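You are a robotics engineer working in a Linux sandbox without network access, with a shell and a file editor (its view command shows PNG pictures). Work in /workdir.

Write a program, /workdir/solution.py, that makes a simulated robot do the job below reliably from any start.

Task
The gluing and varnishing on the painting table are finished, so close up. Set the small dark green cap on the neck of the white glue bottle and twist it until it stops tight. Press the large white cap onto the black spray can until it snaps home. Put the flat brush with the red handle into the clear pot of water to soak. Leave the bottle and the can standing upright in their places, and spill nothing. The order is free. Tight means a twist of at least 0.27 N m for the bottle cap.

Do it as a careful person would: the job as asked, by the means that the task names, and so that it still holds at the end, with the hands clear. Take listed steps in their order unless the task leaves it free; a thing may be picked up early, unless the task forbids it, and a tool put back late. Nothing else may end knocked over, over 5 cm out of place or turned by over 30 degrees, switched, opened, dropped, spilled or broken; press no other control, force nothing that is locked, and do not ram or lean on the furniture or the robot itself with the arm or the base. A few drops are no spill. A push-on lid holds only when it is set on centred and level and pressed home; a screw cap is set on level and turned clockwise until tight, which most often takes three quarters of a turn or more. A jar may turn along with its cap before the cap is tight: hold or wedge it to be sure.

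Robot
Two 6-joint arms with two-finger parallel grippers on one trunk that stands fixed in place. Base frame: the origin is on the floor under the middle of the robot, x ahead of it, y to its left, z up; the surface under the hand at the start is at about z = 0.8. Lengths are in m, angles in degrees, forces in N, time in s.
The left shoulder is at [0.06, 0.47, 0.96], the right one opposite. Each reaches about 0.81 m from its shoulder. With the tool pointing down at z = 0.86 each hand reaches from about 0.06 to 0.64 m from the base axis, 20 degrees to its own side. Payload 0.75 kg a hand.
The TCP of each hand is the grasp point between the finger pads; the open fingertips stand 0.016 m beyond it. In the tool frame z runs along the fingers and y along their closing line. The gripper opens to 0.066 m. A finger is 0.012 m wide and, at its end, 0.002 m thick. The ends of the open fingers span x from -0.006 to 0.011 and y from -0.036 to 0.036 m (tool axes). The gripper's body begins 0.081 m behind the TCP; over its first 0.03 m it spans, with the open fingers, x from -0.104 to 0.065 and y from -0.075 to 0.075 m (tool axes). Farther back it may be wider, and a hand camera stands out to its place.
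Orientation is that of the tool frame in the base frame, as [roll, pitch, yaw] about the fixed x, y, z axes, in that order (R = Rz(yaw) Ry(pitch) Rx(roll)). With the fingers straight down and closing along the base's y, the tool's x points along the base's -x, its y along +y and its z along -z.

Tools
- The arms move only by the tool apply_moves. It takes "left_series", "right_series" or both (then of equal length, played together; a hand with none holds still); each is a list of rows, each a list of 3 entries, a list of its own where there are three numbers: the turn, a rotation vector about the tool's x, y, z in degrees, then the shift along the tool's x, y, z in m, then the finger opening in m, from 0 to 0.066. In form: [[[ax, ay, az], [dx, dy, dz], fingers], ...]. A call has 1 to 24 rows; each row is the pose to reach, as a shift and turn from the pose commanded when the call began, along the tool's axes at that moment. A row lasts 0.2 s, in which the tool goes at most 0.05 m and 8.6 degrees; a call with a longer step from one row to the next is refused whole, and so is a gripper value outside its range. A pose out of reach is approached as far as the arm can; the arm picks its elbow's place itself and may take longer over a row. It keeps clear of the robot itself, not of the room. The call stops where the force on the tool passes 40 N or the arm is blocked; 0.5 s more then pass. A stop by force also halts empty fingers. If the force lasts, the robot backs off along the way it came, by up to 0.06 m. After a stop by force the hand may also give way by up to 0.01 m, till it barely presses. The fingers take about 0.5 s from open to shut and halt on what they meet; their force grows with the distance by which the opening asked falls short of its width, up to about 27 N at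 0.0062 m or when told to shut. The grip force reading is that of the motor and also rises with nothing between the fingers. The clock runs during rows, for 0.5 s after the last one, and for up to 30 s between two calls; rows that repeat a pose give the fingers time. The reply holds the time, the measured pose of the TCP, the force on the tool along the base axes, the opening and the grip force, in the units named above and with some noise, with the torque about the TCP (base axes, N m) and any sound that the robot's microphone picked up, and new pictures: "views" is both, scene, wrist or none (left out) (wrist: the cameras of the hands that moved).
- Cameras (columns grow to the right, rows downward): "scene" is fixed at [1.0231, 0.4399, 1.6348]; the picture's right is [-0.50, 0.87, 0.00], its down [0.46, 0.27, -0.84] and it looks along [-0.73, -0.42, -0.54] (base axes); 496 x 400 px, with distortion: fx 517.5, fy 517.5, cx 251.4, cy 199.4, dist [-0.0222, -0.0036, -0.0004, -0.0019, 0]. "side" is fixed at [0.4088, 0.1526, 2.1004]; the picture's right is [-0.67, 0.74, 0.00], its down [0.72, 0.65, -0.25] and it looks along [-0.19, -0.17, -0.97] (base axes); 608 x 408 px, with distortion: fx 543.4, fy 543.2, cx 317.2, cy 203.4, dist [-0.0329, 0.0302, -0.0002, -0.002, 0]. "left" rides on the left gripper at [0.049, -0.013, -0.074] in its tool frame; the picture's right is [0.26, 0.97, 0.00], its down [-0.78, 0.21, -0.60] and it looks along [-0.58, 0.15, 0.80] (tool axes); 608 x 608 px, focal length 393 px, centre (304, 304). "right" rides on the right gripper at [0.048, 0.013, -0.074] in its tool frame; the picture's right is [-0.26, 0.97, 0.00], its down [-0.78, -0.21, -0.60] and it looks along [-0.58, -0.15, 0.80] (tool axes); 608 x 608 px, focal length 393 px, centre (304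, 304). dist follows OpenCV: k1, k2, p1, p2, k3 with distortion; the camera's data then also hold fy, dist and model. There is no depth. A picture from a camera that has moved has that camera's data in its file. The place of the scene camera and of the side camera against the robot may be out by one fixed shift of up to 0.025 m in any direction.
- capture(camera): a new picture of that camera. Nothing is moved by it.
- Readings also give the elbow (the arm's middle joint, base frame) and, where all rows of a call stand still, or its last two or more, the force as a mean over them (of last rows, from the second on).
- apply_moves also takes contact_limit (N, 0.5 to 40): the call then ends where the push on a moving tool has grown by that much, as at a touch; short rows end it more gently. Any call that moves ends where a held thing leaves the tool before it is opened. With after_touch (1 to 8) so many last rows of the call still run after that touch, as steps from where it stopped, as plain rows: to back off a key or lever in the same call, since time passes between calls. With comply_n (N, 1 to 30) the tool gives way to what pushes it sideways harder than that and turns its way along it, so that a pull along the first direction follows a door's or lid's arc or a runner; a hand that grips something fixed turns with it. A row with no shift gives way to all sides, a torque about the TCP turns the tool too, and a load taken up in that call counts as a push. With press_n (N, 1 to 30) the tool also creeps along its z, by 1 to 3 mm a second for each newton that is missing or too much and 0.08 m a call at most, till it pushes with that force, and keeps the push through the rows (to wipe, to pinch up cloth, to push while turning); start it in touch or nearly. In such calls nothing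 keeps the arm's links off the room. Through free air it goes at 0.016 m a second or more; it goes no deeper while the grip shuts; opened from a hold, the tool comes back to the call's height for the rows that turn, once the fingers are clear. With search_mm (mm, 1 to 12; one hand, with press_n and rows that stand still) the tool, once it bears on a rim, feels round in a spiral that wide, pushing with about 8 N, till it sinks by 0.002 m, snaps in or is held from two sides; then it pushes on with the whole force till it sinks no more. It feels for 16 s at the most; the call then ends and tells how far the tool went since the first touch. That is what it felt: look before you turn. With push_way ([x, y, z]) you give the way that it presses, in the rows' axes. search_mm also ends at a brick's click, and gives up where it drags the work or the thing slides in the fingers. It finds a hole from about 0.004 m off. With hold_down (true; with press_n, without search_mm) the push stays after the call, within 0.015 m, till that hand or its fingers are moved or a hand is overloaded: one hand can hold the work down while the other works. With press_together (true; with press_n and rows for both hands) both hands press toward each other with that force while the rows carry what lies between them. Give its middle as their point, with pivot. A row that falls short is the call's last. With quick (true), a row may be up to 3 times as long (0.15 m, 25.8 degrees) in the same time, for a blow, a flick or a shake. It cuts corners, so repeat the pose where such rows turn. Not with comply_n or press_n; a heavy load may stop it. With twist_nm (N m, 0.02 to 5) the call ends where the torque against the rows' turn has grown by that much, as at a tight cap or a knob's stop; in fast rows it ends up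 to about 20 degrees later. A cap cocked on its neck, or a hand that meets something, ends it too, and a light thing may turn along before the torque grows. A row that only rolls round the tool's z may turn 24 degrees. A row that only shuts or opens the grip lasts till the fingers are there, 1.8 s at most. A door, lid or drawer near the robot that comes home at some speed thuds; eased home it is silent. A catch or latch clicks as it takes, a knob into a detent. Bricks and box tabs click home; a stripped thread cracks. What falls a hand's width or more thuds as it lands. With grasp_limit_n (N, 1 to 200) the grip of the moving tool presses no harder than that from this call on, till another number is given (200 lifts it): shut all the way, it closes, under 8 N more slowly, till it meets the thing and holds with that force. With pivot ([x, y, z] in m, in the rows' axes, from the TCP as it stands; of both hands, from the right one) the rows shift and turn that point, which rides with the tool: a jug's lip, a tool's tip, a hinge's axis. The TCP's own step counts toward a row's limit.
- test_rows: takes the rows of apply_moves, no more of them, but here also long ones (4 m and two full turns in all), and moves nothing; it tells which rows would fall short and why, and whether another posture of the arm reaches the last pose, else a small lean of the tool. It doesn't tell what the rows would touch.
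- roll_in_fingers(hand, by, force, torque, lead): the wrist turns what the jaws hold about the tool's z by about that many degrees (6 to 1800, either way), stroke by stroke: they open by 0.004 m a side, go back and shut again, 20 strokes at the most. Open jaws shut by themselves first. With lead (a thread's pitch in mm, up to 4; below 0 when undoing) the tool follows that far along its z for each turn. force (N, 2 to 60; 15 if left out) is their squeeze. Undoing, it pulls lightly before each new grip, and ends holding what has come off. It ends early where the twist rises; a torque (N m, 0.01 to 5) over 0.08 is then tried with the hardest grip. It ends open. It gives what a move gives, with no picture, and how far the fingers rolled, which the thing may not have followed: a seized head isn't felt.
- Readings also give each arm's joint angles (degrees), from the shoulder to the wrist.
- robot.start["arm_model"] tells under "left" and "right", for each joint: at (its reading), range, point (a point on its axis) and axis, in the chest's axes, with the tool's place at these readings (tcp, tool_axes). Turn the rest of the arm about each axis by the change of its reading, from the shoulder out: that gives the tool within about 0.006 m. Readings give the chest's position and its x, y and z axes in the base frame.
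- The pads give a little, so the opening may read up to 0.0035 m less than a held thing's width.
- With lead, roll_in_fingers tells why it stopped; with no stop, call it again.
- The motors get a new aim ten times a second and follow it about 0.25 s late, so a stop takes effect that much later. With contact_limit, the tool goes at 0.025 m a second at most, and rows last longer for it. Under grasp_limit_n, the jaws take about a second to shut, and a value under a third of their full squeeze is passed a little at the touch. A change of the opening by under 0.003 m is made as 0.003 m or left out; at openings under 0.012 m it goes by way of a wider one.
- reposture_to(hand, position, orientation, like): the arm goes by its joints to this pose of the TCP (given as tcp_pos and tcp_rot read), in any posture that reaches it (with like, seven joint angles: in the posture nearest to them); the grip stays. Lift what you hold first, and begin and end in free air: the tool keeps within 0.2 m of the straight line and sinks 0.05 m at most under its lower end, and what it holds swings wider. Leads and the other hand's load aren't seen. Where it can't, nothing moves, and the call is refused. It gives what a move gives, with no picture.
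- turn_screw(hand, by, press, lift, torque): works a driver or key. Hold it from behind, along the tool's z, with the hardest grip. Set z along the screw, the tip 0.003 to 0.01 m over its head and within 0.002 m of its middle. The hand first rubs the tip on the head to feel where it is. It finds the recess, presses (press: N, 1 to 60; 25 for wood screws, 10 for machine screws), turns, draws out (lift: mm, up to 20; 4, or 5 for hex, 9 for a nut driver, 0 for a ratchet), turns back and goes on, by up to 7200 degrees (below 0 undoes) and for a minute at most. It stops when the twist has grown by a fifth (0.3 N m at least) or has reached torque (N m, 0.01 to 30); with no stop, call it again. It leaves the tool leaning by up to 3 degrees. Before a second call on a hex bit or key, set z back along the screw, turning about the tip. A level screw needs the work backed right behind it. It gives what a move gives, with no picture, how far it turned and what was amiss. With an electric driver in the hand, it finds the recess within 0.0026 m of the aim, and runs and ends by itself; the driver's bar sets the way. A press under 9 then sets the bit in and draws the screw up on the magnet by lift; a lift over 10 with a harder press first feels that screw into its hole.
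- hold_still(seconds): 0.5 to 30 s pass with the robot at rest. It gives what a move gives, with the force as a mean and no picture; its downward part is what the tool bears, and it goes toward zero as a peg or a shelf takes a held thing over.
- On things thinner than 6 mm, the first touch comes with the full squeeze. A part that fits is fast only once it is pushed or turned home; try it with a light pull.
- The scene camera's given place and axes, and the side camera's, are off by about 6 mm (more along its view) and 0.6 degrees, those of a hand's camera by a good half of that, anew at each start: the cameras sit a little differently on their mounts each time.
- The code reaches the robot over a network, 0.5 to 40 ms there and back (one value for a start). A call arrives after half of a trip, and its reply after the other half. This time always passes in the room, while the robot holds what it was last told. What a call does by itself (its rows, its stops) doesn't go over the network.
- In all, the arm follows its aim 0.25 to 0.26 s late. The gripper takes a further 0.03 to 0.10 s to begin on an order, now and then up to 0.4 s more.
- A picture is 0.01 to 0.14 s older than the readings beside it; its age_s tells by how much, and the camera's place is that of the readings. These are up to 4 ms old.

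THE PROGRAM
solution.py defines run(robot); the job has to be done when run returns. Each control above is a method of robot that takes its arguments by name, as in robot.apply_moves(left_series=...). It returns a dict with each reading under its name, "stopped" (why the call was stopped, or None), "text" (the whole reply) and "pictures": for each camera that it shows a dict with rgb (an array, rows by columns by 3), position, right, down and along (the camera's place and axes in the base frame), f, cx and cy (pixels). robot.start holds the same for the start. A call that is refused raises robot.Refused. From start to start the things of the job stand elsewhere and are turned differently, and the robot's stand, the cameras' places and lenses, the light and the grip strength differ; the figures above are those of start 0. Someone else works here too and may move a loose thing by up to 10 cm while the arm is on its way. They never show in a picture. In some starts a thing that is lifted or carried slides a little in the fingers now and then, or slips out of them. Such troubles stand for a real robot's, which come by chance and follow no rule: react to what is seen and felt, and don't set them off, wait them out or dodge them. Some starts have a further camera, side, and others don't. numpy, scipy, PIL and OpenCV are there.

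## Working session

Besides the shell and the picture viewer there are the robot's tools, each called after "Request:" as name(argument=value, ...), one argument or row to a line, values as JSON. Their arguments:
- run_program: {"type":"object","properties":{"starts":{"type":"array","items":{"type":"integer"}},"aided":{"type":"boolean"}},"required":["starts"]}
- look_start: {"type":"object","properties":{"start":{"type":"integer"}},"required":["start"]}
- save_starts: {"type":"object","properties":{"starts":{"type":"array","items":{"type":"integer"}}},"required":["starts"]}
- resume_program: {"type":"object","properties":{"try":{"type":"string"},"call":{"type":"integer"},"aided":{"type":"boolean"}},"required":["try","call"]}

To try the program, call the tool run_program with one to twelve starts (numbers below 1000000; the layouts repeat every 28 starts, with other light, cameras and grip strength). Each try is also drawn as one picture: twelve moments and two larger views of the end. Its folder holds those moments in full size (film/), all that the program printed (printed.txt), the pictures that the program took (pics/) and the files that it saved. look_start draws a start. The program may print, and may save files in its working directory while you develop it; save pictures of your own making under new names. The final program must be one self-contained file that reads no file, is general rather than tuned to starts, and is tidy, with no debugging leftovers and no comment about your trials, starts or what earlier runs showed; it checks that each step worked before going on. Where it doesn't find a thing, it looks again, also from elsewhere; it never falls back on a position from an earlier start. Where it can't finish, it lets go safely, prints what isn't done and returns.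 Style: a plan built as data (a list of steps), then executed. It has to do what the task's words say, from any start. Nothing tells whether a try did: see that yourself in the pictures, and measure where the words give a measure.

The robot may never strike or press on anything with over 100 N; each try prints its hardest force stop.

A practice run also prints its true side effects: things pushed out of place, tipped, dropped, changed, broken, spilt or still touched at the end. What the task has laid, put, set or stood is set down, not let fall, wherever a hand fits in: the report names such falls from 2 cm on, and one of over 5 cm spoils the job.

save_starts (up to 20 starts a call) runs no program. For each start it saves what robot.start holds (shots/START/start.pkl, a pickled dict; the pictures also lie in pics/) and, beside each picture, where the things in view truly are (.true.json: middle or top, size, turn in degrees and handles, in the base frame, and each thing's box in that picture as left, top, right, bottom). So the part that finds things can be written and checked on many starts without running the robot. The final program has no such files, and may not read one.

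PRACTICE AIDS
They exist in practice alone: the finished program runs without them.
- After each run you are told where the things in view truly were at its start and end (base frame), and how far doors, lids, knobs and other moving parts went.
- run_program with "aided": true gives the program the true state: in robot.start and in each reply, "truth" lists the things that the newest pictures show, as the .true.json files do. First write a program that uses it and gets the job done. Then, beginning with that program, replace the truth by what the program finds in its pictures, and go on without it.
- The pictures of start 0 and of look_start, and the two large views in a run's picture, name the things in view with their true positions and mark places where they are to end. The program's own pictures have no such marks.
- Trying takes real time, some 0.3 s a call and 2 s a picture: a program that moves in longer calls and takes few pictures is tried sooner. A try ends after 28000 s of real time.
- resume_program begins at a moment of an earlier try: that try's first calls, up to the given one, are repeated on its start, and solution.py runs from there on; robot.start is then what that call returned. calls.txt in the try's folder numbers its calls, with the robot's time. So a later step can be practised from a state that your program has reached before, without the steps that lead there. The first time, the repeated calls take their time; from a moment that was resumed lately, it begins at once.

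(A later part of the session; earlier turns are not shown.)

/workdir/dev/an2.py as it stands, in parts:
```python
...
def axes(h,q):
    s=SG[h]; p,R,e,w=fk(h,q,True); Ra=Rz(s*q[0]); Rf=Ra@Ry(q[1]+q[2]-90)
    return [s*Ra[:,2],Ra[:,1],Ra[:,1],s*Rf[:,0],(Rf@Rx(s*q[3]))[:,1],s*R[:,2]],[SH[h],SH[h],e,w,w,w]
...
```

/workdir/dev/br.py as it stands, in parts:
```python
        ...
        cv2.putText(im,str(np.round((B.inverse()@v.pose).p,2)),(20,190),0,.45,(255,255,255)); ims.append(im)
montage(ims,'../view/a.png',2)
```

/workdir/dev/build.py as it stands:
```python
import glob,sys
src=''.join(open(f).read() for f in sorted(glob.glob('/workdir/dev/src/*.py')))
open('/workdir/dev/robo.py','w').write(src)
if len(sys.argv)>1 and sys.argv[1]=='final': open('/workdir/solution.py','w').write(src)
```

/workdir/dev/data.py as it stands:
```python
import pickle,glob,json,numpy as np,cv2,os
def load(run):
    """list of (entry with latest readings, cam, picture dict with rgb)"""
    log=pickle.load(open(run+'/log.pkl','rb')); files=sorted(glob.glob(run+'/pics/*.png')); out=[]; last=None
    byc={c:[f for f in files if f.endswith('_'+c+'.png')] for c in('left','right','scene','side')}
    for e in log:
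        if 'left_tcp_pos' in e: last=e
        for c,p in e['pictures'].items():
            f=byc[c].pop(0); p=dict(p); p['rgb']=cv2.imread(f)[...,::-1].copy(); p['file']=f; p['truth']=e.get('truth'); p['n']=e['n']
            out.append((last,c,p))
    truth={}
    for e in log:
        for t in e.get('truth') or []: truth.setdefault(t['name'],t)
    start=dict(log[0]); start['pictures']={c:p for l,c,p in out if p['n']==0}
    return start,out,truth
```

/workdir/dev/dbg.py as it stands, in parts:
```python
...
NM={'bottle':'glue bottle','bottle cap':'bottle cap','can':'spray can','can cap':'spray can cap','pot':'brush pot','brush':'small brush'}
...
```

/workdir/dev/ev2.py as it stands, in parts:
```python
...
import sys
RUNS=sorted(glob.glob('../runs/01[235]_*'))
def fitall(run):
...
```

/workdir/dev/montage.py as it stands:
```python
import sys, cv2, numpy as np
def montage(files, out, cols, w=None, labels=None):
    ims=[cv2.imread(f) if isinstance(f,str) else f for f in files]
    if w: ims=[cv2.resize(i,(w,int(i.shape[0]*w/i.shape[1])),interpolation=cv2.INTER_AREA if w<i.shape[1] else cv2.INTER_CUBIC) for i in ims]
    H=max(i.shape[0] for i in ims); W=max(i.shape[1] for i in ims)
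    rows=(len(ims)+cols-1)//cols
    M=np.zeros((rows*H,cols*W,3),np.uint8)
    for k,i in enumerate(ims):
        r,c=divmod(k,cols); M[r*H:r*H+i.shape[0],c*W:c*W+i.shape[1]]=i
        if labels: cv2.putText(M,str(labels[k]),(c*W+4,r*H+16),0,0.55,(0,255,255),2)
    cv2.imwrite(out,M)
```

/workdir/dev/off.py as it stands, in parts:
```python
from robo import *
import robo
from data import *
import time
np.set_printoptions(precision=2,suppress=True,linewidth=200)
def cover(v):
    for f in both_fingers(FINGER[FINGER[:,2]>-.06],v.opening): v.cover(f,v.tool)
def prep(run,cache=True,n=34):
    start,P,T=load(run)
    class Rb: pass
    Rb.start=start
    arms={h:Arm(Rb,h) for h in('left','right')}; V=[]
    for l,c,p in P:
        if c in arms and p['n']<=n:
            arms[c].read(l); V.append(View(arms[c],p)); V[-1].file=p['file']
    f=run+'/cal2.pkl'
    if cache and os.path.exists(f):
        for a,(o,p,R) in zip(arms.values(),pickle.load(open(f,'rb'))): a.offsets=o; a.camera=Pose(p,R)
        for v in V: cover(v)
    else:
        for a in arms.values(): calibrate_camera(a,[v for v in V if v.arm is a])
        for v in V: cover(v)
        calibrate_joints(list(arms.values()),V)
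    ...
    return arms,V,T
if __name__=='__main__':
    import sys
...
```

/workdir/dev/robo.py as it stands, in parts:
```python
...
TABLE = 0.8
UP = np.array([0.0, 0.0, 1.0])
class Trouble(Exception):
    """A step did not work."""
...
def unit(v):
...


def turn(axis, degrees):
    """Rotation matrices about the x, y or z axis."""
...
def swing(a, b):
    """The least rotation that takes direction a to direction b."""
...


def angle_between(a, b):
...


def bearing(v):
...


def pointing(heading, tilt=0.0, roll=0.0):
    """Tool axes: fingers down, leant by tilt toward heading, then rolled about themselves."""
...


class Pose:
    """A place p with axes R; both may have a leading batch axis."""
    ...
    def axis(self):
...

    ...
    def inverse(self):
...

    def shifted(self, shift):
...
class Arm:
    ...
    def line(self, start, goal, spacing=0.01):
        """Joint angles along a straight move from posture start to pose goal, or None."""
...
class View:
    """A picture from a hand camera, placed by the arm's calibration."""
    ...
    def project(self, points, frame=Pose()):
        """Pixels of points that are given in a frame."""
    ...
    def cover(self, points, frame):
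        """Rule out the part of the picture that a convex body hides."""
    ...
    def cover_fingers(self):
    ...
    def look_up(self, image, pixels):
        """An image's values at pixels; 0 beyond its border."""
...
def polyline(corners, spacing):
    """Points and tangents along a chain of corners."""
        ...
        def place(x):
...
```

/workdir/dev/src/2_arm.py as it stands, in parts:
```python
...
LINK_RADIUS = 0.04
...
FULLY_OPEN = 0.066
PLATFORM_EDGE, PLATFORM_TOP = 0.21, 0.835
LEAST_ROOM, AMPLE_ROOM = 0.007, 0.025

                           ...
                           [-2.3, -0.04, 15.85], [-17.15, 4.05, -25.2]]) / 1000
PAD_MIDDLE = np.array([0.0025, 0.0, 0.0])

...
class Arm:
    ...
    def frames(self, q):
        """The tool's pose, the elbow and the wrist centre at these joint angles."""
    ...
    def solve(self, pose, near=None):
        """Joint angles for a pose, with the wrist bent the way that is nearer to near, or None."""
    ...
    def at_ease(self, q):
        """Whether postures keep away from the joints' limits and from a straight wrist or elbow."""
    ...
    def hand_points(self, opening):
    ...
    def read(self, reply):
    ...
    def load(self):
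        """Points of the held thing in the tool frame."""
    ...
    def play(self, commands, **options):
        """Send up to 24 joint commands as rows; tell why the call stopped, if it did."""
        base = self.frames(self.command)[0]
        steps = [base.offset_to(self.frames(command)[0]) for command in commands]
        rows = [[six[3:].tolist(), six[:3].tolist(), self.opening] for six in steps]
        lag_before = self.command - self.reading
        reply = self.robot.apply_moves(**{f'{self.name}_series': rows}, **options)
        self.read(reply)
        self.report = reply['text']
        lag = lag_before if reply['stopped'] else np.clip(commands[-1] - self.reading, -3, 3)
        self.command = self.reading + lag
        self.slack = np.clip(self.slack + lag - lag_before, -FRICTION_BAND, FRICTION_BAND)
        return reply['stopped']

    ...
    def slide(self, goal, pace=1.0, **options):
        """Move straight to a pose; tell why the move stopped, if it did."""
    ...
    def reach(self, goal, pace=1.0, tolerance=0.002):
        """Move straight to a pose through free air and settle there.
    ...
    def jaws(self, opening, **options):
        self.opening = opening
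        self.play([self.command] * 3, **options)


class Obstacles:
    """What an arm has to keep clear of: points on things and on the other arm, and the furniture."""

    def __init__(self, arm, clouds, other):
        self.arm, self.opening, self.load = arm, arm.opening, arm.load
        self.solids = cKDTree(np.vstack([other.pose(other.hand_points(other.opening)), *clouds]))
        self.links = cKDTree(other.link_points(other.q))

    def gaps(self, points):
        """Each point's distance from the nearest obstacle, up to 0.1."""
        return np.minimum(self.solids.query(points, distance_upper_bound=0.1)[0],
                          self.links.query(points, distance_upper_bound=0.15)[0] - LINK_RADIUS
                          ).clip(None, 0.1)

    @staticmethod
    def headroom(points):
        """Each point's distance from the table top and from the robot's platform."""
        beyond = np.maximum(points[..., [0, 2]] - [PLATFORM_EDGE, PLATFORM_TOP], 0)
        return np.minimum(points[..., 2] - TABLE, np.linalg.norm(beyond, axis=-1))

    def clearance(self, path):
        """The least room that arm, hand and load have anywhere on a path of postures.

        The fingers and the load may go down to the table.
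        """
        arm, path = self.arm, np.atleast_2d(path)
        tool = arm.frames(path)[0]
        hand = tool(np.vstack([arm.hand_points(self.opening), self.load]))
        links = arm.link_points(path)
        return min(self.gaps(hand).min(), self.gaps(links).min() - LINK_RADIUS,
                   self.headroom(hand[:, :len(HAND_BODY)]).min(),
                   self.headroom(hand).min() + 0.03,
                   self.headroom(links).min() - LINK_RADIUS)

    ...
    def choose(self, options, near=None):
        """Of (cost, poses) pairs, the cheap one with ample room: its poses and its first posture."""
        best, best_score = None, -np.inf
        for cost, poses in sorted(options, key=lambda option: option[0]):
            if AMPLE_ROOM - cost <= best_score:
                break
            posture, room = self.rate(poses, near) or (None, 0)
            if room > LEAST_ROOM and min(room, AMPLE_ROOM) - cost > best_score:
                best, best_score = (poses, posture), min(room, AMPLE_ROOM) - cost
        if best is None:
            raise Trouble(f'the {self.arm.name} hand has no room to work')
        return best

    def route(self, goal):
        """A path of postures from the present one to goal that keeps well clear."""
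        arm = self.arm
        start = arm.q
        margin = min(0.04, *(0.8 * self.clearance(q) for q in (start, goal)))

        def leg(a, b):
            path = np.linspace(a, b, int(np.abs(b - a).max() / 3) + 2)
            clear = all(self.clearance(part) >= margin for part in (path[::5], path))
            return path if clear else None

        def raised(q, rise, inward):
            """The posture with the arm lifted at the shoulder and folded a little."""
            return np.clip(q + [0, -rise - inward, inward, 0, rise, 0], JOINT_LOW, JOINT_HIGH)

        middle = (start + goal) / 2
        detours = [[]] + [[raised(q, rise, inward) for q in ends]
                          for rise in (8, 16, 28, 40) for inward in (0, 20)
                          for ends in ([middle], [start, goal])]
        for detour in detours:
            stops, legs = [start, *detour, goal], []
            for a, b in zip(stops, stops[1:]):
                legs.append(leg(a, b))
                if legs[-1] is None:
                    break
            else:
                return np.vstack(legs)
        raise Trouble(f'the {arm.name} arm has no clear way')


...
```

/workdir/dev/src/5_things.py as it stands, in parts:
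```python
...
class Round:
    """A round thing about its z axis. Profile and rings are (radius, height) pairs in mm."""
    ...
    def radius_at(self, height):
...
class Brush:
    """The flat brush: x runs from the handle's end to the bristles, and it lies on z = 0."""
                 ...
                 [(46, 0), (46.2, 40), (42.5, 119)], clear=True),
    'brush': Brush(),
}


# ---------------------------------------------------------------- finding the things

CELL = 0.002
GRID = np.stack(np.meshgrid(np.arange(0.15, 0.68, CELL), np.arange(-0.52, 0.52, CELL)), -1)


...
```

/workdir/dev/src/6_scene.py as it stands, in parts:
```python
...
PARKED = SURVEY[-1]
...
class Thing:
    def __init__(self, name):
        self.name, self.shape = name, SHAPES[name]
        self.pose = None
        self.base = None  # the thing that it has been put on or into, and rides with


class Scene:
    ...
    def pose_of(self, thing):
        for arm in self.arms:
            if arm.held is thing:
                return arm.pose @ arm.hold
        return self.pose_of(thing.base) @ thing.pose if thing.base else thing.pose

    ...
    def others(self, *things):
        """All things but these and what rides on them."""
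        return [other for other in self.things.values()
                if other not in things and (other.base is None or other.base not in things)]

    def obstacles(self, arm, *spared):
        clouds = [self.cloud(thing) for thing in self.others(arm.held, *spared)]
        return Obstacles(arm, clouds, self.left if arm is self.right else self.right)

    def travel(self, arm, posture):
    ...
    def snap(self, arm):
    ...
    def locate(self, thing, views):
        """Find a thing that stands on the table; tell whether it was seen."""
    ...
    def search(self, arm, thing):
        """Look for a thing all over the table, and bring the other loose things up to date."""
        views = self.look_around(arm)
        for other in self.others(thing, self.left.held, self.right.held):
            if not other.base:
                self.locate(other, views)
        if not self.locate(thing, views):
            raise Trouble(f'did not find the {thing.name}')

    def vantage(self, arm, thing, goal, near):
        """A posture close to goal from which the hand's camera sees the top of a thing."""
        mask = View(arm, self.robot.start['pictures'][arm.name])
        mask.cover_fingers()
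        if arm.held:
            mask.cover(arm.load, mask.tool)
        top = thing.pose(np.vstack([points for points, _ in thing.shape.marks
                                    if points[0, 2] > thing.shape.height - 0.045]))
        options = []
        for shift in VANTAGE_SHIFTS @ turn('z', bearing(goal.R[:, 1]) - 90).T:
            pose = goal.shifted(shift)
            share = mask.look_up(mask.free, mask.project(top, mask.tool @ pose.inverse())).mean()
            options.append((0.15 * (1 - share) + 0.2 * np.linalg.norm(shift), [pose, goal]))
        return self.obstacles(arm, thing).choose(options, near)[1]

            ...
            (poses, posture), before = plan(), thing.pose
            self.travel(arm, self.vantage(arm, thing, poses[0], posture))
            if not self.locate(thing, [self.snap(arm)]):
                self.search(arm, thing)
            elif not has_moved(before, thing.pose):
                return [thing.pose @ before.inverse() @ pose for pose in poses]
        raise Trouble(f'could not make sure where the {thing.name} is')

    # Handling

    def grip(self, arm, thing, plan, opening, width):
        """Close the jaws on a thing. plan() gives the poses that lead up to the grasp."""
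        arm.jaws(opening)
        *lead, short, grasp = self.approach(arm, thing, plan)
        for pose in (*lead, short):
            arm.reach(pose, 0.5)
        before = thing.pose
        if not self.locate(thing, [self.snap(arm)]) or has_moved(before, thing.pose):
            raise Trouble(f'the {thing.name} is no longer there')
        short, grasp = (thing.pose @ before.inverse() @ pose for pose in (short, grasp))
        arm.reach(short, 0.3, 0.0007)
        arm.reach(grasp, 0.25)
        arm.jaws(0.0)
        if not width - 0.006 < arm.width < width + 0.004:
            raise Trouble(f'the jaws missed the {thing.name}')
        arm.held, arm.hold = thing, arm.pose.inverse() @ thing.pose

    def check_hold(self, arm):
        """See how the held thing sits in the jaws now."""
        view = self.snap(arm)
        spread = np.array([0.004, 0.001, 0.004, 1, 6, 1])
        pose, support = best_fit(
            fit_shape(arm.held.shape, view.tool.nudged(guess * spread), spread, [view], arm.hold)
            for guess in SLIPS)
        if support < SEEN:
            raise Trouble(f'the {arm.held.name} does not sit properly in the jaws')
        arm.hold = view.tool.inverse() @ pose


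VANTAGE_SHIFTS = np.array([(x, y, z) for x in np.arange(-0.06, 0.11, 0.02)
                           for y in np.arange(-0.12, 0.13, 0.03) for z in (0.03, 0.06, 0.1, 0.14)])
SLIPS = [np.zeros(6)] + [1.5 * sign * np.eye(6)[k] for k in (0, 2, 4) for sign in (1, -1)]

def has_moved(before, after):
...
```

View /workdir/view/a.png

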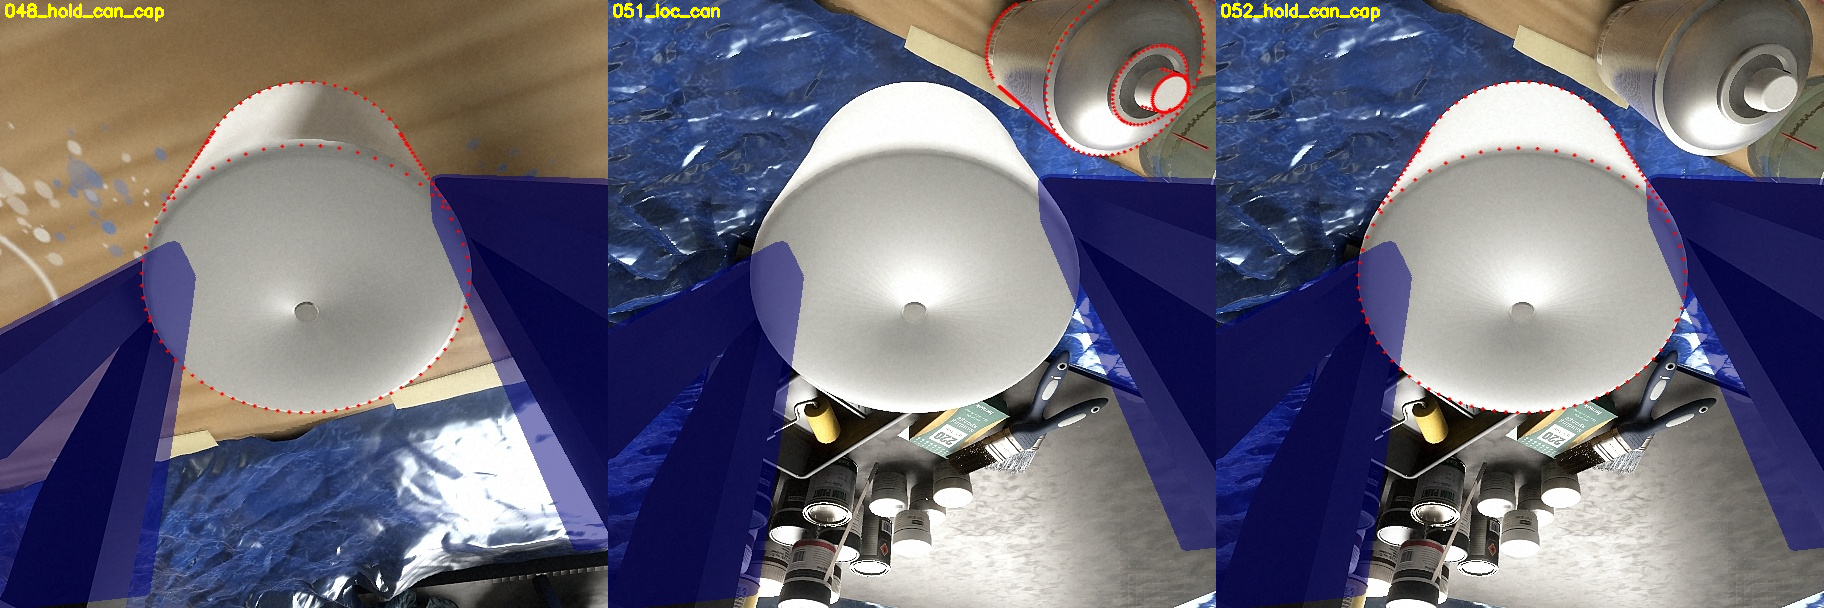

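```bash
cd /workdir/dev; python - <<'E'
s=open('src/2_arm.py').read()
s=s.replace('''        lag = lag_before if reply['stopped'] else np.clip(commands[-1] - self.reading, -3, 3)
''','''        followed = not reply['stopped'] and 'press_n' not in options
        lag = np.clip(commands[-1] - self.reading, -3, 3) if followed else lag_before
''')
s=s.replace('''        self.play([self.command] * 3, **options)
''','''        self.play([self.command] * 3, **options)

    def press(self, force, rows=8, step=0.0, **options):
        """Push straight down, turning the tool clockwise by step in each row."""
        down = -self.frames(self.command)[0].R[2]
        commands = self.command - np.outer(np.arange(1, rows + 1), [0, 0, 0, 0, 0, self.side * step])
        return self.play(commands, press_n=force, push_way=down.tolist(), **options)
''')
s=s.replace('''        """Of (cost, poses) pairs, the cheap one with ample room: its poses and its first posture."""''','''        """Of (cost, poses) pairs, take a cheap one with ample room."""''')
s=s.replace("best, best_score = (poses, posture), min(room, AMPLE_ROOM) - cost","best, best_score = Move(poses, posture, room), min(room, AMPLE_ROOM) - cost")
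s=s.replace('''class Obstacles:''','''@dataclass
class Move:
    """Poses to pass through, the posture at the first of them, and the room on the way."""
    poses: list
    posture: np.ndarray
    room: float


class Obstacles:''')
s=s.replace('''    def __init__(self, arm, clouds, other):
        self.arm, self.opening, self.load = arm, arm.opening, arm.load
''','''    def __init__(self, arm, clouds, other, opening=None):
        self.arm, self.opening, self.load = arm, opening or arm.opening, arm.load
''')
s=s.replace("PAD_MIDDLE = np.array([0.0025, 0.0, 0.0])","PAD_MIDDLE, PAD_END = np.array([[0.0025, 0.0, 0.0], [0.0025, 0.0, 0.009]])")
open('src/2_arm.py','w').write(s)

s=open('src/5_things.py').read()
s=s.replace('''    'brush': Brush(),
}
''','''    'brush': Brush(),
}
CAPPED = {
    'bottle': Round([(27, 0), (27.3, 95), (12, 141), (15, 145), (15, 162), (13.8, 163)],
                    [(27, 0), (27.4, 77.6), (27.4, 87.6), (15, 145), (13.8, 163)]),
    'can': Round([(32.5, 0), (32.5, 188), (33, 189), (31.9, 240.5), (30.5, 243)],
                 [(32, 0), (33.1, 189), (31.4, 241.9)]),
}
''')
open('src/5_things.py','w').write(s)

s=open('src/6_scene.py').read()
s=s.replace("        self.base = None  # the thing that it has been put on or into, and rides with\n","")
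s=s.replace("        return self.pose_of(thing.base) @ thing.pose if thing.base else thing.pose","        return thing.pose")
s=s.replace('''        """All things but these and what rides on them."""
        return [other for other in self.things.values()
                if other not in things and (other.base is None or other.base not in things)]
''','''        return [other for other in self.things.values() if other not in things]

    def partner(self, arm):
        return self.left if arm is self.right else self.right

    def nearest_arm(self, thing):
        return min(self.arms, key=lambda arm: np.linalg.norm(thing.pose.p - arm.shoulder))
''')
s=s.replace('''    def obstacles(self, arm, *spared):''','''    def obstacles(self, arm, *spared, opening=None):''')
s=s.replace("return Obstacles(arm, clouds, self.left if arm is self.right else self.right)","return Obstacles(arm, clouds, self.partner(arm), opening)")
s=s.replace('''            if not other.base:
                self.locate(other, views)''','''            self.locate(other, views)''')
a=s.index("    def vantage("); b=s.index("    # Handling")
s=s[:a]+'''    def vantage(self, arm, thing, move):
        """A posture close to a move's start from which the hand's camera sees the top of a thing."""
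        mask = View(arm, self.robot.start['pictures'][arm.name])
        mask.cover_fingers()
        if arm.held:
            mask.cover(arm.load, mask.tool)
        goal = move.poses[0]
        top = thing.pose(np.vstack([points for points, _ in thing.shape.marks
                                    if points[0, 2] > thing.shape.height - 0.045]))
        options = []
        for angle in (0, 45, -45, 90, -90):
            R = turn('z', angle) @ goal.R
            pixels = mask.project((top - goal.p - VANTAGE_SHIFTS[:, None]) @ R, mask.tool)
            for shift, share in zip(VANTAGE_SHIFTS, mask.look_up(mask.free, pixels).mean(1)):
                cost = 0.15 * (1 - share) + 0.2 * np.linalg.norm(shift) + 2e-4 * abs(angle)
                options.append((cost, [Pose(goal.p + shift, R), goal]))
        return self.obstacles(arm, thing).choose(options, move.posture).posture

    def approach(self, arm, thing, plan):
        """Go close to a thing and make sure of its place.

        plan() gives the move to be made at the thing. Its poses are returned for the place where
        the thing was last seen.
        """
        for _ in range(5):
            move, before = plan(), thing.pose
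            self.travel(arm, self.vantage(arm, thing, move))
            if not self.locate(thing, [self.snap(arm)]):
                self.search(arm, thing)
            elif not has_moved(before, thing.pose):
                return [thing.pose @ before.inverse() @ pose for pose in move.poses]
        raise Trouble(f'could not make sure where the {thing.name} is')

'''+s[b:]
s=s.replace('''np.array([(x, y, z) for x in np.arange(-0.06, 0.11, 0.02)
                           for y in np.arange(-0.12, 0.13, 0.03) for z in (0.03, 0.06, 0.1, 0.14)])''','''np.array([(x, y, z) for x in np.linspace(-0.15, 0.15, 13)
                           for y in np.linspace(-0.15, 0.15, 13) for z in (0.03, 0.06, 0.1, 0.14)])''')
s=s.replace('''        arm.held, arm.hold = thing, arm.pose.inverse() @ thing.pose

''','''        arm.held, arm.hold = thing, arm.pose.inverse() @ thing.pose

    def lift(self, arm, height):
        arm.reach(arm.pose.shifted(height * UP), 0.4)
        self.check_hold(arm)

    def let_go(self, arm, opening, *way_out):
        """Open the jaws and withdraw by these shifts, one after the other."""
        if arm.held:
            arm.held.pose = arm.pose @ arm.hold
        arm.held, pose = None, arm.pose
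        arm.jaws(opening)
        for shift in way_out:
            pose = pose.shifted(shift)
            arm.slide(pose, 0.4)

''')
open('src/6_scene.py','w').write(s)
E
cat > src/7_job.py <<'E'
# ---------------------------------------------------------------- the job

SMALL_OPENING = 0.048  # for the bottle's neck, its cap and the brush
CAN_RIM, NECK_TOP, CAP_SEAT = 0.189, 0.157, 0.148  # heights; a cap's lower edge rests at its seat
WRIST_BENT_BACK = [0, 0, 0, 0, -40, 0]
WOUND_UP = 150  # the wrist's roll at the start of a screwing stroke
SPOT_SHIFTS = sorted((np.array([x, y, 0]) * 0.02 for x in range(-10, 8) for y in range(-12, 13)),
                     key=np.linalg.norm)


def from_above(arm, point, tilts=(0,)):
    """Ways for a hand to come down on a point: their costs and tool axes."""
    outward = bearing(point - arm.shoulder)
    return [(2e-4 * tilt + 4e-5 * abs(angle), pointing(outward + angle, tilt))
            for tilt in tilts for angle in range(-150, 151, 10)]


def placing(arm, R, point):
    """The tool pose, with axes close to R, at which the held thing stands level on a point."""
    R = swing(R @ arm.hold.axis, UP) @ R
    return Pose(point - R @ arm.hold.p, R)


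def backward(pose):
    """The level direction of the hand's camera side."""
    return unit(np.cross(pose.R[:, 1], -UP))


class Job(Scene):
    def __init__(self, robot):
        super().__init__(robot)
        self.can, self.can_cap, self.bottle, self.bottle_cap, self.pot, self.brush = (
            self.things[name] for name in ('can', 'can cap', 'bottle', 'bottle cap', 'pot', 'brush'))
        self.bottle_home = None

    def park(self):
        for arm in self.arms:
            if np.abs(arm.q - PARKED).max() > 10:
                self.travel(arm, PARKED)

    def join(self, vessel, cap):
        """From now on the cap is part of the vessel."""
        vessel.shape = CAPPED[vessel.name]
        self.things.pop(cap.name)

    # The spray can

    def take_can_cap(self):
        """The cap is nearly as wide as the jaws, so they sweep onto it from the side."""
        arm, cap = self.nearest_arm(self.can_cap), self.can_cap
        over_can = self.can.pose.p + UP * 0.33
        for tilt in range(0, 61, 10):
            posture = arm.solve(Pose(over_can, pointing(bearing(over_can - arm.shoulder), tilt)))
            if posture is not None and arm.at_ease(posture):
                break

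        def plan():
            point, options = cap.pose.p + UP * 0.042, []
            for cost, R in from_above(arm, point, [tilt, tilt + 15, tilt + 30]):
                grasp = Pose(point, R) @ Pose(-PAD_MIDDLE)
                beside = grasp.shifted(0.03 * backward(grasp))
                options.append((cost, [beside.shifted(0.04 * UP), beside, grasp]))
            return self.obstacles(arm, cap, opening=FULLY_OPEN).choose(options)

        self.grip(arm, cap, plan, FULLY_OPEN, 0.066)
        self.lift(arm, 0.025)

    def press_can_cap(self):
        arm, can = self.nearest_arm(self.can_cap), self.can

        def poses(R):
            return [placing(arm, R, can.pose.p + UP * height)
                    for height in (can.shape.height + 0.01, CAN_RIM + 0.008)]

        def plan():
            tilt = angle_between(-arm.hold.axis, UP) * np.sign(-arm.hold.axis[0])
            options = [(cost, poses(R @ turn('y', -tilt))) for cost, R in from_above(arm, can.pose.p)]
            return self.obstacles(arm, can).choose(options)

        R = self.approach(arm, can, plan)[0].R
        self.check_hold(arm)
        above, close = poses(R)
        arm.reach(above, 0.6)
        arm.reach(close, 0.3, 0.0007)
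        for force in (8, 14, 20, 26):
            arm.press(force, 10)
            if 'snap' in arm.report:
                break
        else:
            raise Trouble('the can cap did not snap home')
        arm.press(1)
        self.let_go(arm, FULLY_OPEN, 0.02 * backward(arm.pose), 0.04 * UP)
        self.join(can, self.can_cap)

    # The glue bottle

    def plan_bottle_grasp(self, arm, way):
        """A grasp on the bottle's top with which it can be carried by these shifts."""
        point, options = self.bottle.pose.p + UP * (self.bottle.shape.height - 0.007), []
        for cost, R in from_above(arm, point, (0, 12, 24, 36, 48)):
            grasp = Pose(point, R) @ Pose(-PAD_END)
            options.append((cost, [grasp.shifted(shift) for shift in (0.025 * UP, 0, *way)]))
        move = self.obstacles(arm, self.bottle, opening=SMALL_OPENING).choose(options)
        return Move(move.poses[:2], move.posture, move.room)

    def bottle_way(self, arm, spot):
        """Shifts that take the bottle to a spot, just above the table, and the room it has."""
        obstacles, shift = self.obstacles(arm, self.bottle), (spot - self.bottle.pose.p) * [1, 1, 0]
        cloud = self.cloud(self.bottle)[::5]
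        for height, bend in ((0.012, 0), (0.012, 0.05), (0.012, -0.05), (0.04, 0),
                             (0.012, 0.1), (0.012, -0.1)):
            middle = shift / 2 + bend * unit(np.cross(UP, shift))
            way = [height * UP, height * UP + middle, height * UP + shift, shift]
            room = obstacles.gaps(cloud + polyline(way, 0.01)[0][:, None]).min()
            if room > 0.012:
                return way, room
        raise Trouble('there is no clear way for the bottle')

    def carry_bottle(self, arm, spot):
        bottle = self.bottle
        width = 2 * bottle.shape.radius_at(bottle.shape.height - 0.007)
        self.grip(arm, bottle, lambda: self.plan_bottle_grasp(arm, self.bottle_way(arm, spot)[0]),
                  SMALL_OPENING, width)
        start = arm.pose
        for shift in self.bottle_way(arm, spot)[0]:
            arm.reach(start.shifted(shift), 0.4)
        arm.press(1)
        self.let_go(arm, SMALL_OPENING, 0.04 * UP)
        bottle.pose = Pose([*bottle.pose.p[:2], TABLE])
        if not self.locate(bottle, [self.snap(arm)]):
            raise Trouble('the bottle does not stand where it was set down')

    def plan_cap_grasp(self, arm):
        point = self.bottle_cap.pose.p + UP * 0.02
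        options = [(cost, [Pose(point + 0.02 * UP, R), Pose(point, R)])
                   for cost, R in from_above(arm, point)]
        return self.obstacles(arm, self.bottle_cap, opening=SMALL_OPENING).choose(options)

    def plan_side_grasp(self, arm):
        point, options = self.bottle.pose.p + UP * 0.072, []
        for tilt in (80, 85, 75):
            for angle in range(-40, 41, 10):
                grasp = Pose(point, pointing(bearing(point - arm.shoulder) + angle, tilt))
                grasp = grasp @ Pose(-PAD_MIDDLE + [0, 0, 0.004])
                options.append((2e-4 * (abs(angle) + abs(tilt - 80)),
                                [grasp @ Pose([0, 0, -0.06]), grasp]))
        return self.obstacles(arm, self.bottle, opening=FULLY_OPEN).choose(options, WRIST_BENT_BACK)

    def plan_screwing(self, arm):
        """Come down over the neck with the wrist wound up, and roll through a whole stroke."""
        point = self.bottle.pose.p + UP * (CAP_SEAT + 0.02)
        R = pointing(bearing(point - arm.shoulder), 0, -arm.side * WOUND_UP)
        poses = [Pose(point + 0.04 * UP, R)] + [Pose(point, R @ turn('z', roll))
                                                for roll in np.linspace(0, 2 * WOUND_UP, 4)]
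        return self.obstacles(arm, self.bottle, opening=SMALL_OPENING).choose([(0, poses)])

    def bring_bottle(self):
        """Unless both hands can work on the bottle where it stands, move it to where they can."""
        arm, bottle = self.nearest_arm(self.bottle_cap), self.bottle
        here, best, best_score = bottle.pose, None, -np.inf
        for shift in SPOT_SHIFTS:
            cost = 0.04 * np.linalg.norm(shift) + 0.008 * shift.any()
            if AMPLE_ROOM - cost <= best_score:
                break
            try:
                bottle.pose = here.shifted(shift)
                rooms = [self.plan_screwing(arm).room, self.plan_side_grasp(self.partner(arm)).room,
                         self.plan_cap_grasp(arm).room]
                bottle.pose = here
                if shift.any():
                    way, room = self.bottle_way(arm, here.p + shift)
                    rooms += [room, self.plan_bottle_grasp(arm, way).room]
            except Trouble:
                continue
            finally:
                bottle.pose = here
            if min(AMPLE_ROOM, *rooms) - cost > best_score:
                best, best_score = shift, min(AMPLE_ROOM, *rooms) - cost
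        if best is None:
            raise Trouble('there is no spot where both hands can work on the bottle')
        if best.any():
            self.bottle_home = here.p if self.bottle_home is None else self.bottle_home
            self.carry_bottle(arm, here.p + best)

    def take_bottle_cap(self):
        arm = self.nearest_arm(self.bottle_cap)
        self.grip(arm, self.bottle_cap, lambda: self.plan_cap_grasp(arm), SMALL_OPENING, 0.03)
        self.lift(arm, 0.025)

    def hold_bottle(self):
        arm = self.partner(self.nearest_arm(self.bottle_cap))
        self.grip(arm, self.bottle, lambda: self.plan_side_grasp(arm), FULLY_OPEN, 0.054)


E
python build.py
cat > plan_test.py <<'E'
from dbg import *
import json,sys
np.set_printoptions(precision=3,suppress=True,linewidth=200)
def fake(s):
    class Rb: start=pickle.load(open(f'../shots/{s}/start.pkl','rb'))
    J=Job(Rb); T={}
    import glob
    for f in glob.glob(f'../shots/{s}/pics/*.true.json'):
        j=json.load(open(f)); j=j if isinstance(j,list) else j['things']
        for t in j: T[t['name']]=t
    for n,t in J.things.items(): t.pose=Pose([*T[NM[n]]['centre'][:2],TABLE],turn('z',T[NM[n]]['yaw']*(n=='brush')))
    for a in J.arms: a.reading=PARKED.copy()
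    return J
if __name__=='__main__':
  for s in range(28):
    J=fake(s); J.join(J.can,J.can_cap); t=time.time(); p=J.bottle.pose.p
    def carry(arm,spot): J.bottle.pose=Pose(spot)
    J.carry_bottle=carry
    try:
        J.bring_bottle(); m=J.plan_side_grasp(J.right)
        print(s,'%.1fs'%(time.time()-t),p[:2],(J.bottle.pose.p-p)[:2],'side',np.round(m.posture),'%.3f cap %.3f screw %.3f'%(m.room,J.plan_cap_grasp(J.left).room,J.plan_screwing(J.left).room),np.round(J.plan_screwing(J.left).posture))
    except Trouble as e: print(s,p,e)
E
python plan_test.py
```

```text
Still running in the background as job /tmp/bash_jobs.1000/912e7bd09677 (pid 3584).
```

```bash
cat /tmp/bash_jobs.1000/912e7bd09677/stdout /tmp/bash_jobs.1000/912e7bd09677/stderr; ls /tmp/bash_jobs.1000/912e7bd09677/; ps aux | grep plan_test | head -3; ls /workdir/dev/src
```

```text
0 10.3s [0.346 0.194] [0.04 0.  ] side [ 64.  46.  82.  -0. -23.   0.] 0.024 cap 0.027 screw 0.060 [ 40.  14.  82.   0.  84. 150.]
1 105.4s [0.396 0.223] [-0.14 -0.2 ] side [ 47.  27. 123. -62. -58.  27.] 0.028 cap 0.034 screw 0.060 [ 66.  27.  62.   0.  91. 150.]
2 72.2s [0.427 0.229] [-0.2  -0.04] side [ 58.  50.  74. -85. -55.  59.] 0.027 cap 0.024 screw 0.060 [ 59.  -5. 106.   0.  79. 150.]
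3 50.1s [0.404 0.104] [ 0.02 -0.02] side [ 76.  49.  80.  77. -60. -50.] 0.021 cap 0.019 screw 0.060 [ 47.  39.  41.   0. 100. 150.]
4 0.6s [0.4   0.054] [0. 0.] side [ 63.  32. 112.  24. -41. -15.] 0.031 cap 0.019 screw 0.060 [ 51.  42.  36.   0. 102. 150.]
5 115.1s [0.424 0.248] [ 0.   -0.12] side [ 73.  49.  80.  66. -49. -46.] 0.015 cap 0.024 screw 0.060 [ 43.  29.  57.   0.  93. 150.]
6 13.7s [0.407 0.226] [-0.02 -0.08] side [ 76.  47.  80.  73. -45. -52.] 0.028 cap 0.025 screw 0.060 [ 45.  20.  72.   0.  88. 150.]
7 3.9s [0.417 0.104] [ 0.02 -0.02] side [ 71.  43.  89.  69. -47. -47.] 0.028 cap 0.031 screw 0.060 [ 46.  43.  34.   0. 103. 150.]
8 26.6s [0.391 0.112] [-0.06 -0.04] side [ 63.  29. 118.   0. -42.   0.] 0.029 cap 0.028 screw 0.060 [ 56.  25.  65.   0.  90. 150.]
9 2.3s [0.509 0.113] [-0.06 -0.02] side [ 73.  50.  73.  85. -55. -60.] 0.030 cap 0.029 screw 0.060 [ 44.  44.  32.   0. 104. 150.]
10 107.8s [0.459 0.201] [-0.2  -0.14] side [ 55.  28. 122. -44. -51.  22.] 0.021 cap 0.034 screw 0.060 [ 64.  19.  74.   0.  87. 150.]
11 127.7s [0.355 0.193] [-0.12 -0.2 ] side [ 42.  27. 122. -78. -66.  31.] 0.022 cap 0.034 screw 0.060 [ 70.  32.  54.   0.  95. 150.]
12 84.8s [0.404 0.094] [0.02 0.  ] side [ 75.  48.  77.  84. -56. -57.] 0.023 cap 0.018 screw 0.060 [ 46.  36.  46.   0.  98. 150.]
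13 39.1s [0.473 0.139] [-0.14  0.08] side [ 68.  46.  82.   0. -23.  -0.] 0.031 cap 0.026 screw 0.060 [ 43.   3.  97.   0.  81. 150.]
Traceback (most recent call last):
  File "/workdir/dev/plan_test.py", line 16, in <module>
    J=fake(s); J.join(J.can,J.can_cap); t=time.time(); p=J.bottle.pose.p
  File "/workdir/dev/plan_test.py", line 11, in fake
    for n,t in J.things.items(): t.pose=Pose([*T[NM[n]]['centre'][:2],TABLE],turn('z',T[NM[n]]['yaw']*(n=='brush')))
                                               ~^^^^^^^
KeyError: 'bottle cap'
pid
rc
stderr
stdout
waiter
agent     3614  0.0  0.0   4320  2644 ?        S    14:39   0:00 grep plan_test
1_geometry.py
2_arm.py
3_vision.py
4_calibration.py
5_things.py
6_scene.py
7_job.py
```

```bash
cd /workdir/dev; python - <<'E'
s=open('src/7_job.py').read()
a=s.index("    def bring_bottle"); b=s.index("    def take_bottle_cap")
s=s[:a]+'''    def suits(self, arm, shift, room):
        """Whether the bottle can be shifted so, and both hands then have this much room at it."""
        bottle, here = self.bottle, self.bottle.pose
        try:
            bottle.pose = here.shifted(shift)
            if (self.plan_side_grasp(self.partner(arm)).room < room
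                    or self.plan_screwing(arm).room < room or self.plan_cap_grasp(arm).room < room):
                return False
            bottle.pose = here
            return not shift.any() or bool(
                self.plan_bottle_grasp(arm, self.bottle_way(arm, here.p + shift)))
        except Trouble:
            return False
        finally:
            bottle.pose = here

    def bring_bottle(self):
        """Unless both hands can work on the bottle where it stands, move it to where they can."""
        arm, here = self.nearest_arm(self.bottle_cap), self.bottle.pose.p
        for room, farthest in ((0.013, 0), (0.018, 0.13), (0.014, 0.3), (LEAST_ROOM, 0.3)):
            for shift in SPOT_SHIFTS:
                if np.linalg.norm(shift) <= farthest and self.suits(arm, shift, room):
                    if shift.any():
                        self.bottle_home = here if self.bottle_home is None else self.bottle_home
                        self.carry_bottle(arm, here + shift)
                    return
        raise Trouble('there is no spot where both hands can work on the bottle')

'''+s[b:]
s=s.replace('''        """Shifts that take the bottle to a spot, just above the table, and the room it has."""''','''        """Shifts that take the bottle to a spot, just above the table."""''')
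s=s.replace('''            room = obstacles.gaps(cloud + polyline(way, 0.01)[0][:, None]).min()
            if room > 0.012:
                return way, room
''','''            if obstacles.gaps(cloud + polyline(way, 0.01)[0][:, None]).min() > 0.012:
                return way
''').replace("self.bottle_way(arm, spot)[0]","self.bottle_way(arm, spot)")
s=s.replace("np.array([x, y, 0]) * 0.02 for x in range(-10, 8) for y in range(-12, 13)","np.array([x, y, 0]) * 0.025 for x in range(-10, 7) for y in range(-10, 9)")
s=s.replace("        for tilt in (80, 85, 75):\n","        for tilt in (80, 74):\n")
open('src/7_job.py','w').write(s)
s=open('src/2_arm.py').read()
a=s.index("    def gaps(self"); b=s.index("    @staticmethod\n    def headroom")
s=s[:a]+'''    def gaps(self, points, radius=0.0):
        """How far balls round these points are from the nearest obstacle, up to the safe margin."""
        solids, links = (tree.query(points, distance_upper_bound=SAFE_ROOM + girth)[0] - girth
                         for tree, girth in ((self.solids, radius), (self.links, radius + LINK_RADIUS)))
        return np.minimum(solids, links).clip(None, SAFE_ROOM)

'''+s[b:]
s=s.replace("self.gaps(links).min() - LINK_RADIUS,","self.gaps(links, LINK_RADIUS).min(),")
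s=s.replace("LEAST_ROOM, AMPLE_ROOM = 0.007, 0.025","LEAST_ROOM, AMPLE_ROOM, SAFE_ROOM = 0.007, 0.025, 0.05")
s=s.replace("margin = min(0.04, *(0.8 * self.clearance(q) for q in (start, goal)))","margin = 0.8 * self.clearance([start, goal])")
s=s.replace("cKDTree(np.vstack([other.pose(other.hand_points(other.opening)), *clouds]))","cKDTree(np.vstack([other.pose(other.hand_points(other.opening)), *clouds]),\n                              balanced_tree=False)")
open('src/2_arm.py','w').write(s)
s=open('plan_test.py').read()
s=s.replace("    for n,t in J.things.items(): t.pose","    if s==14: T.update({t['name']:t for f in glob.glob(f'../shots/{s}/pics/*.true.json') for t in (lambda j:j if isinstance(j,list) else j['things'])(json.load(open(f)))})\n    if any(v not in T for v in NM.values()): return None\n    for n,t in J.things.items(): t.pose")
s=s.replace("J=fake(s); J.join","J=fake(s) or (s+28<40 and fake(s+28))\n    if not J: print(s,'incomplete truth'); continue\n    J.join").replace("np.round(J.plan_screwing(J.left).posture))","np.round(J.plan_screwing(J.left).posture),flush=True)")
open('plan_test.py','w').write(s)
E
python build.py; export OMP_NUM_THREADS=1; timeout 500 python plan_test.py
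```

```text
0 2.6s [0.346 0.194] [ 0.05  -0.025] side [ 67.  44.  86.  34. -27. -26.] 0.026 cap 0.034 screw 0.050 [ 42.  18.  75.   0.  87. 150.]
1 20.3s [0.396 0.223] [-0.15 -0.15] side [ 52.  34. 114. -59. -61.  27.] 0.020 cap 0.031 screw 0.050 [ 65.  16.  79.   0.  85. 150.]
2 12.4s [0.427 0.229] [-0.175  0.   ] side [ 65.  47.  79. -60. -33.  47.] 0.022 cap 0.020 screw 0.050 [ 51.  -9. 110.   0.  79. 150.]
3 1.8s [0.404 0.104] [0.025 0.   ] side [ 72.  47.  86.  64. -51. -42.] 0.022 cap 0.019 screw 0.050 [ 45.  35.  48.   0.  97. 150.]
4 0.2s [0.4   0.054] [0. 0.] side [ 64.  35. 113.  22. -49. -12.] 0.024 cap 0.019 screw 0.050 [ 51.  42.  36.   0. 102. 150.]
5 11.7s [0.424 0.248] [-0.175 -0.025] side [ 65.  46.  82. -59. -34.  45.] 0.019 cap 0.021 screw 0.050 [ 53.  -8. 109.   0.  79. 150.]
6 1.5s [0.407 0.226] [-0.025 -0.075] side [ 77.  49.  80.  66. -49. -46.] 0.024 cap 0.022 screw 0.050 [ 45.  19.  74.   0.  87. 150.]
7 0.9s [0.417 0.104] [ 0.    -0.025] side [ 63.  35. 105.  27. -36. -18.] 0.023 cap 0.019 screw 0.050 [ 48.  38.  42.   0. 100. 150.]
8 0.4s [0.391 0.112] [0. 0.] side [ 76.  45.  89.  63. -52. -40.] 0.023 cap 0.014 screw 0.050 [ 47.  27.  62.   0.  91. 150.]
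9 0.8s [0.509 0.113] [-0.05  0.  ] side [ 70.  48.  77.  76. -43. -56.] 0.023 cap 0.021 screw 0.050 [ 42.  41.  38.   0. 101. 150.]
10 16.7s [0.459 0.201] [-0.2  -0.15] side [ 50.  29. 117. -64. -55.  32.] 0.023 cap 0.034 screw 0.050 [ 65.  21.  71.   0.  88. 150.]
11 10.9s [0.355 0.193] [ 0.    -0.075] side [ 82.  46.  81.  84. -56. -56.] 0.015 cap 0.016 screw 0.050 [ 50.  20.  72.   0.  87. 150.]
12 1.8s [0.404 0.094] [0.025 0.   ] side [ 75.  48.  76.  86. -55. -59.] 0.021 cap 0.018 screw 0.050 [ 46.  38.  44.   0.  99. 150.]
13 19.2s [0.473 0.139] [-0.15  0.05] side [ 68.  44.  93.   0. -36.  -0.] 0.024 cap 0.016 screw 0.050 [ 47.   5.  93.   0.  81. 150.]
14 incomplete truth
15 6.1s [0.414 0.191] [-0.025  0.   ] side [ 68.  46.  80.  37. -25. -30.] 0.017 cap 0.022 screw 0.050 [ 40.  14.  81.   0.  85. 150.]
16 0.4s [0.408 0.155] [0. 0.] side [ 71.  48.  84.  49. -41. -35.] 0.016 cap 0.024 screw 0.050 [ 42.  22.  69.   0.  89. 150.]
17 10.7s [0.394 0.174] [-0.1   0.05] side [ 71.  44.  84.  -0. -23.   0.] 0.014 cap 0.020 screw 0.050 [ 46.  -3. 103.   0.  79. 150.]
18 7.4s [0.477 0.208] [-0.125  0.   ] side [ 72.  46.  80.  36. -25. -30.] 0.032 cap 0.014 screw 0.050 [ 42.   7.  91.   0.  82. 150.]
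19 29.6s [0.484 0.021] [-0.175  0.05 ] side [ 58.  28. 119. -24. -43.  13.] 0.023 cap 0.023 screw 0.050 [ 58.  23.  69.   0.  89. 150.]
20 5.0s [0.457 0.194] [-0.075 -0.1  ] side [ 76.  40.  94.  69. -48. -44.] 0.025 cap 0.018 screw 0.050 [ 49.  28.  59.   0.  92. 150.]
21 8.1s [0.42  0.261] [-0.1   -0.125] side [ 67.  35. 105.   0. -34.  -0.] 0.023 cap 0.019 screw 0.050 [ 52.  13.  83.   0.  84. 150.]
22 [0.395 0.199 0.8  ] there is no spot where both hands can work on the bottle
23 0.2s [0.43  0.081] [0. 0.] side [ 67.  41.  99.  44. -47. -27.] 0.024 cap 0.026 screw 0.050 [ 46.  41.  37.   0. 102. 150.]
24 2.4s [0.47  0.273] [-0.125 -0.1  ] side [ 80.  47.  78.  75. -44. -55.] 0.015 cap 0.028 screw 0.050 [ 46.  11.  86.   0.  83. 150.]
25 9.3s [0.419 0.208] [ 0.    -0.075] side [ 74.  50.  79.  66. -49. -46.] 0.018 cap 0.018 screw 0.050 [ 43.  28.  60.   0.  92. 150.]
26 26.6s [0.36  0.246] [-0.075 -0.25 ] side [ 55.  20. 136. -23. -52.   9.] 0.018 cap 0.034 screw 0.046 [ 65.  37.  45.   0.  98. 150.]
27 1.5s [0.409 0.252] [-0.025 -0.1  ] side [ 77.  50.  80.  66. -49. -46.] 0.024 cap 0.023 screw 0.050 [ 44.  19.  74.   0.  87. 150.]
```

```bash
cd /workdir/runs; for d in 008_start1 009_start1 010_start1 011_start1; do echo == $d; grep -o "press_n=[a-zA-Z0-9.]*" $d/solution.py | sort | uniq -c | tr '\n' ' '; grep -n "for .* in" $d/solution.py | tail -3 | cut -c1-160; done; tail -22 011_start1/dev.txt | cut -c1-230
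cd ../dev; cat > mos.py <<'E'
from off import *
from montage import montage
ims=[]
for run in sorted(glob.glob('../runs/01[235]_*')):
    arms,V,T=prep(run)
    xs=np.arange(.08,.36,.001); ys=np.arange(.45,-.45,-.001)
    G=np.stack(np.broadcast_arrays(xs[None],ys[:,None],.8),-1); st=[]
    for v in V:
        uv=v.project(G).astype(np.float32); im=cv2.remap(v.rgb[...,::-1],uv,None,cv2.INTER_LINEAR).astype(np.float32); im[v.look_up(v.free,uv)==0]=np.nan; st.append(im)
    im=np.nan_to_num(np.nanmedian(st,0)); im=np.uint8(255*(im/255)**.6)
    for k in range(10,36,5): cv2.line(im,((k-8)*10,0),((k-8)*10,20),(0,255,255)); cv2.putText(im,str(k),((k-8)*10-8,32),0,.4,(0,255,255))
    ims.append(im)
montage(ims,'../view/a.png',6)
E
python mos.py 2>/dev/null
```

```text
== 008_start1
6:    for head in (-90,0,90,-45,45):
== 009_start1
16:    for k in range(7):
== 010_start1
      1 press_n=6       1 press_n=8 15:    for k in range(3):
16:        b.call('apply_moves',left_series=[[[0,0,10*i],[0,0,0],0] for i in range(1,9)],press_n=8); b.show(h,'turn'); b.tell('bottle cap','glue bottle')
18:    for k in range(3):
== 011_start1
      1 press_n=25 6:    b.call('apply_moves',left_series=[[[0,0,-20*i],[0,0,0],.045] for i in range(1,16)]); b.brief(h,'back')
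10:    for k in range(10):
11:        b.call('apply_moves',left_series=[[[0,0,6*i],[0,0,0],0] for i in range(1,6)],press_n=25); b.brief(h,'turn')
1 open z 0.9674 q6 -142.9 Fz -1.5 Mz 0.01 w 0.0455 | cap [0.395, 0.227, 0.954] -170.0 0 bot [0.395, 0.227] 77.0 0 rel 113.0
2 back z 0.9571 q6 155.9 Fz 1.5 Mz 0.02 w 0.0455 | cap [0.395, 0.227, 0.954] -170.0 0 bot [0.395, 0.227] 77.0 0 rel 113.0
[0.3936, 0.2275, 0.9571] [0.395, 0.227, 0.954]
3 shut z 0.9570 q6 156.5 Fz -0.5 Mz 0.03 w 0.028 | cap [0.395, 0.228, 0.954] -170.0 0 bot [0.395, 0.228] 77.0 0 rel 113.0
CALL 3
4 turn z 0.9545 q6 127.3 Fz 25.4 Mz 0.08 w 0.028 | cap [0.399, 0.225, 0.955] 164.0 2 bot [0.397, 0.227] 75.0 2 rel 89.0
5 turn z 0.9506 q6 97.1 Fz 33.2 Mz 0.17 w 0.0265 | cap [0.403, 0.227, 0.954] 136.0 0 bot [0.403, 0.227] 58.0 0 rel 78.0
6 turn z 0.9500 q6 68.0 Fz 33.3 Mz 0.27 w 0.0265 | cap [0.404, 0.223, 0.954] 107.0 0 bot [0.404, 0.223] 32.0 0 rel 75.0
7 turn z 0.9499 q6 37.8 Fz 29.5 Mz 0.24 w 0.0265 | cap [0.404, 0.221, 0.954] 77.0 0 bot [0.404, 0.221] 2.0 0 rel 75.0
8 turn z 0.9496 q6 7.6 Fz 33.6 Mz 0.23 w 0.0265 | cap [0.404, 0.22, 0.954] 47.0 0 bot [0.404, 0.22] -27.0 0 rel 74.0
9 turn z 0.9494 q6 -21.8 Fz 34.0 Mz 0.25 w 0.0262 | cap [0.404, 0.219, 0.954] 19.0 0 bot [0.404, 0.219] -55.0 0 rel 74.0
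10 turn z 0.9493 q6 -51.9 Fz 33.3 Mz 0.3 w 0.0262 | cap [0.402, 0.217, 0.954] -10.0 0 bot [0.402, 0.217] -83.0 0 rel 73.0
11 turn z 0.9491 q6 -81.9 Fz 31.9 Mz 0.26 w 0.0265 | cap [0.4, 0.216, 0.954] -39.0 0 bot [0.4, 0.216] -112.0 0 rel 73.0
12 turn z 0.9490 q6 -111.9 Fz 34.8 Mz 0.32 w 0.0265 | cap [0.398, 0.217, 0.954] -69.0 0 bot [0.398, 0.217] -141.0 0 rel 72.0
13 turn z 0.9489 q6 -141.9 Fz 33.6 Mz 0.25 w 0.0265 | cap [0.397, 0.22, 0.954] -99.0 0 bot [0.397, 0.22] -170.0 0 rel 71.0
```

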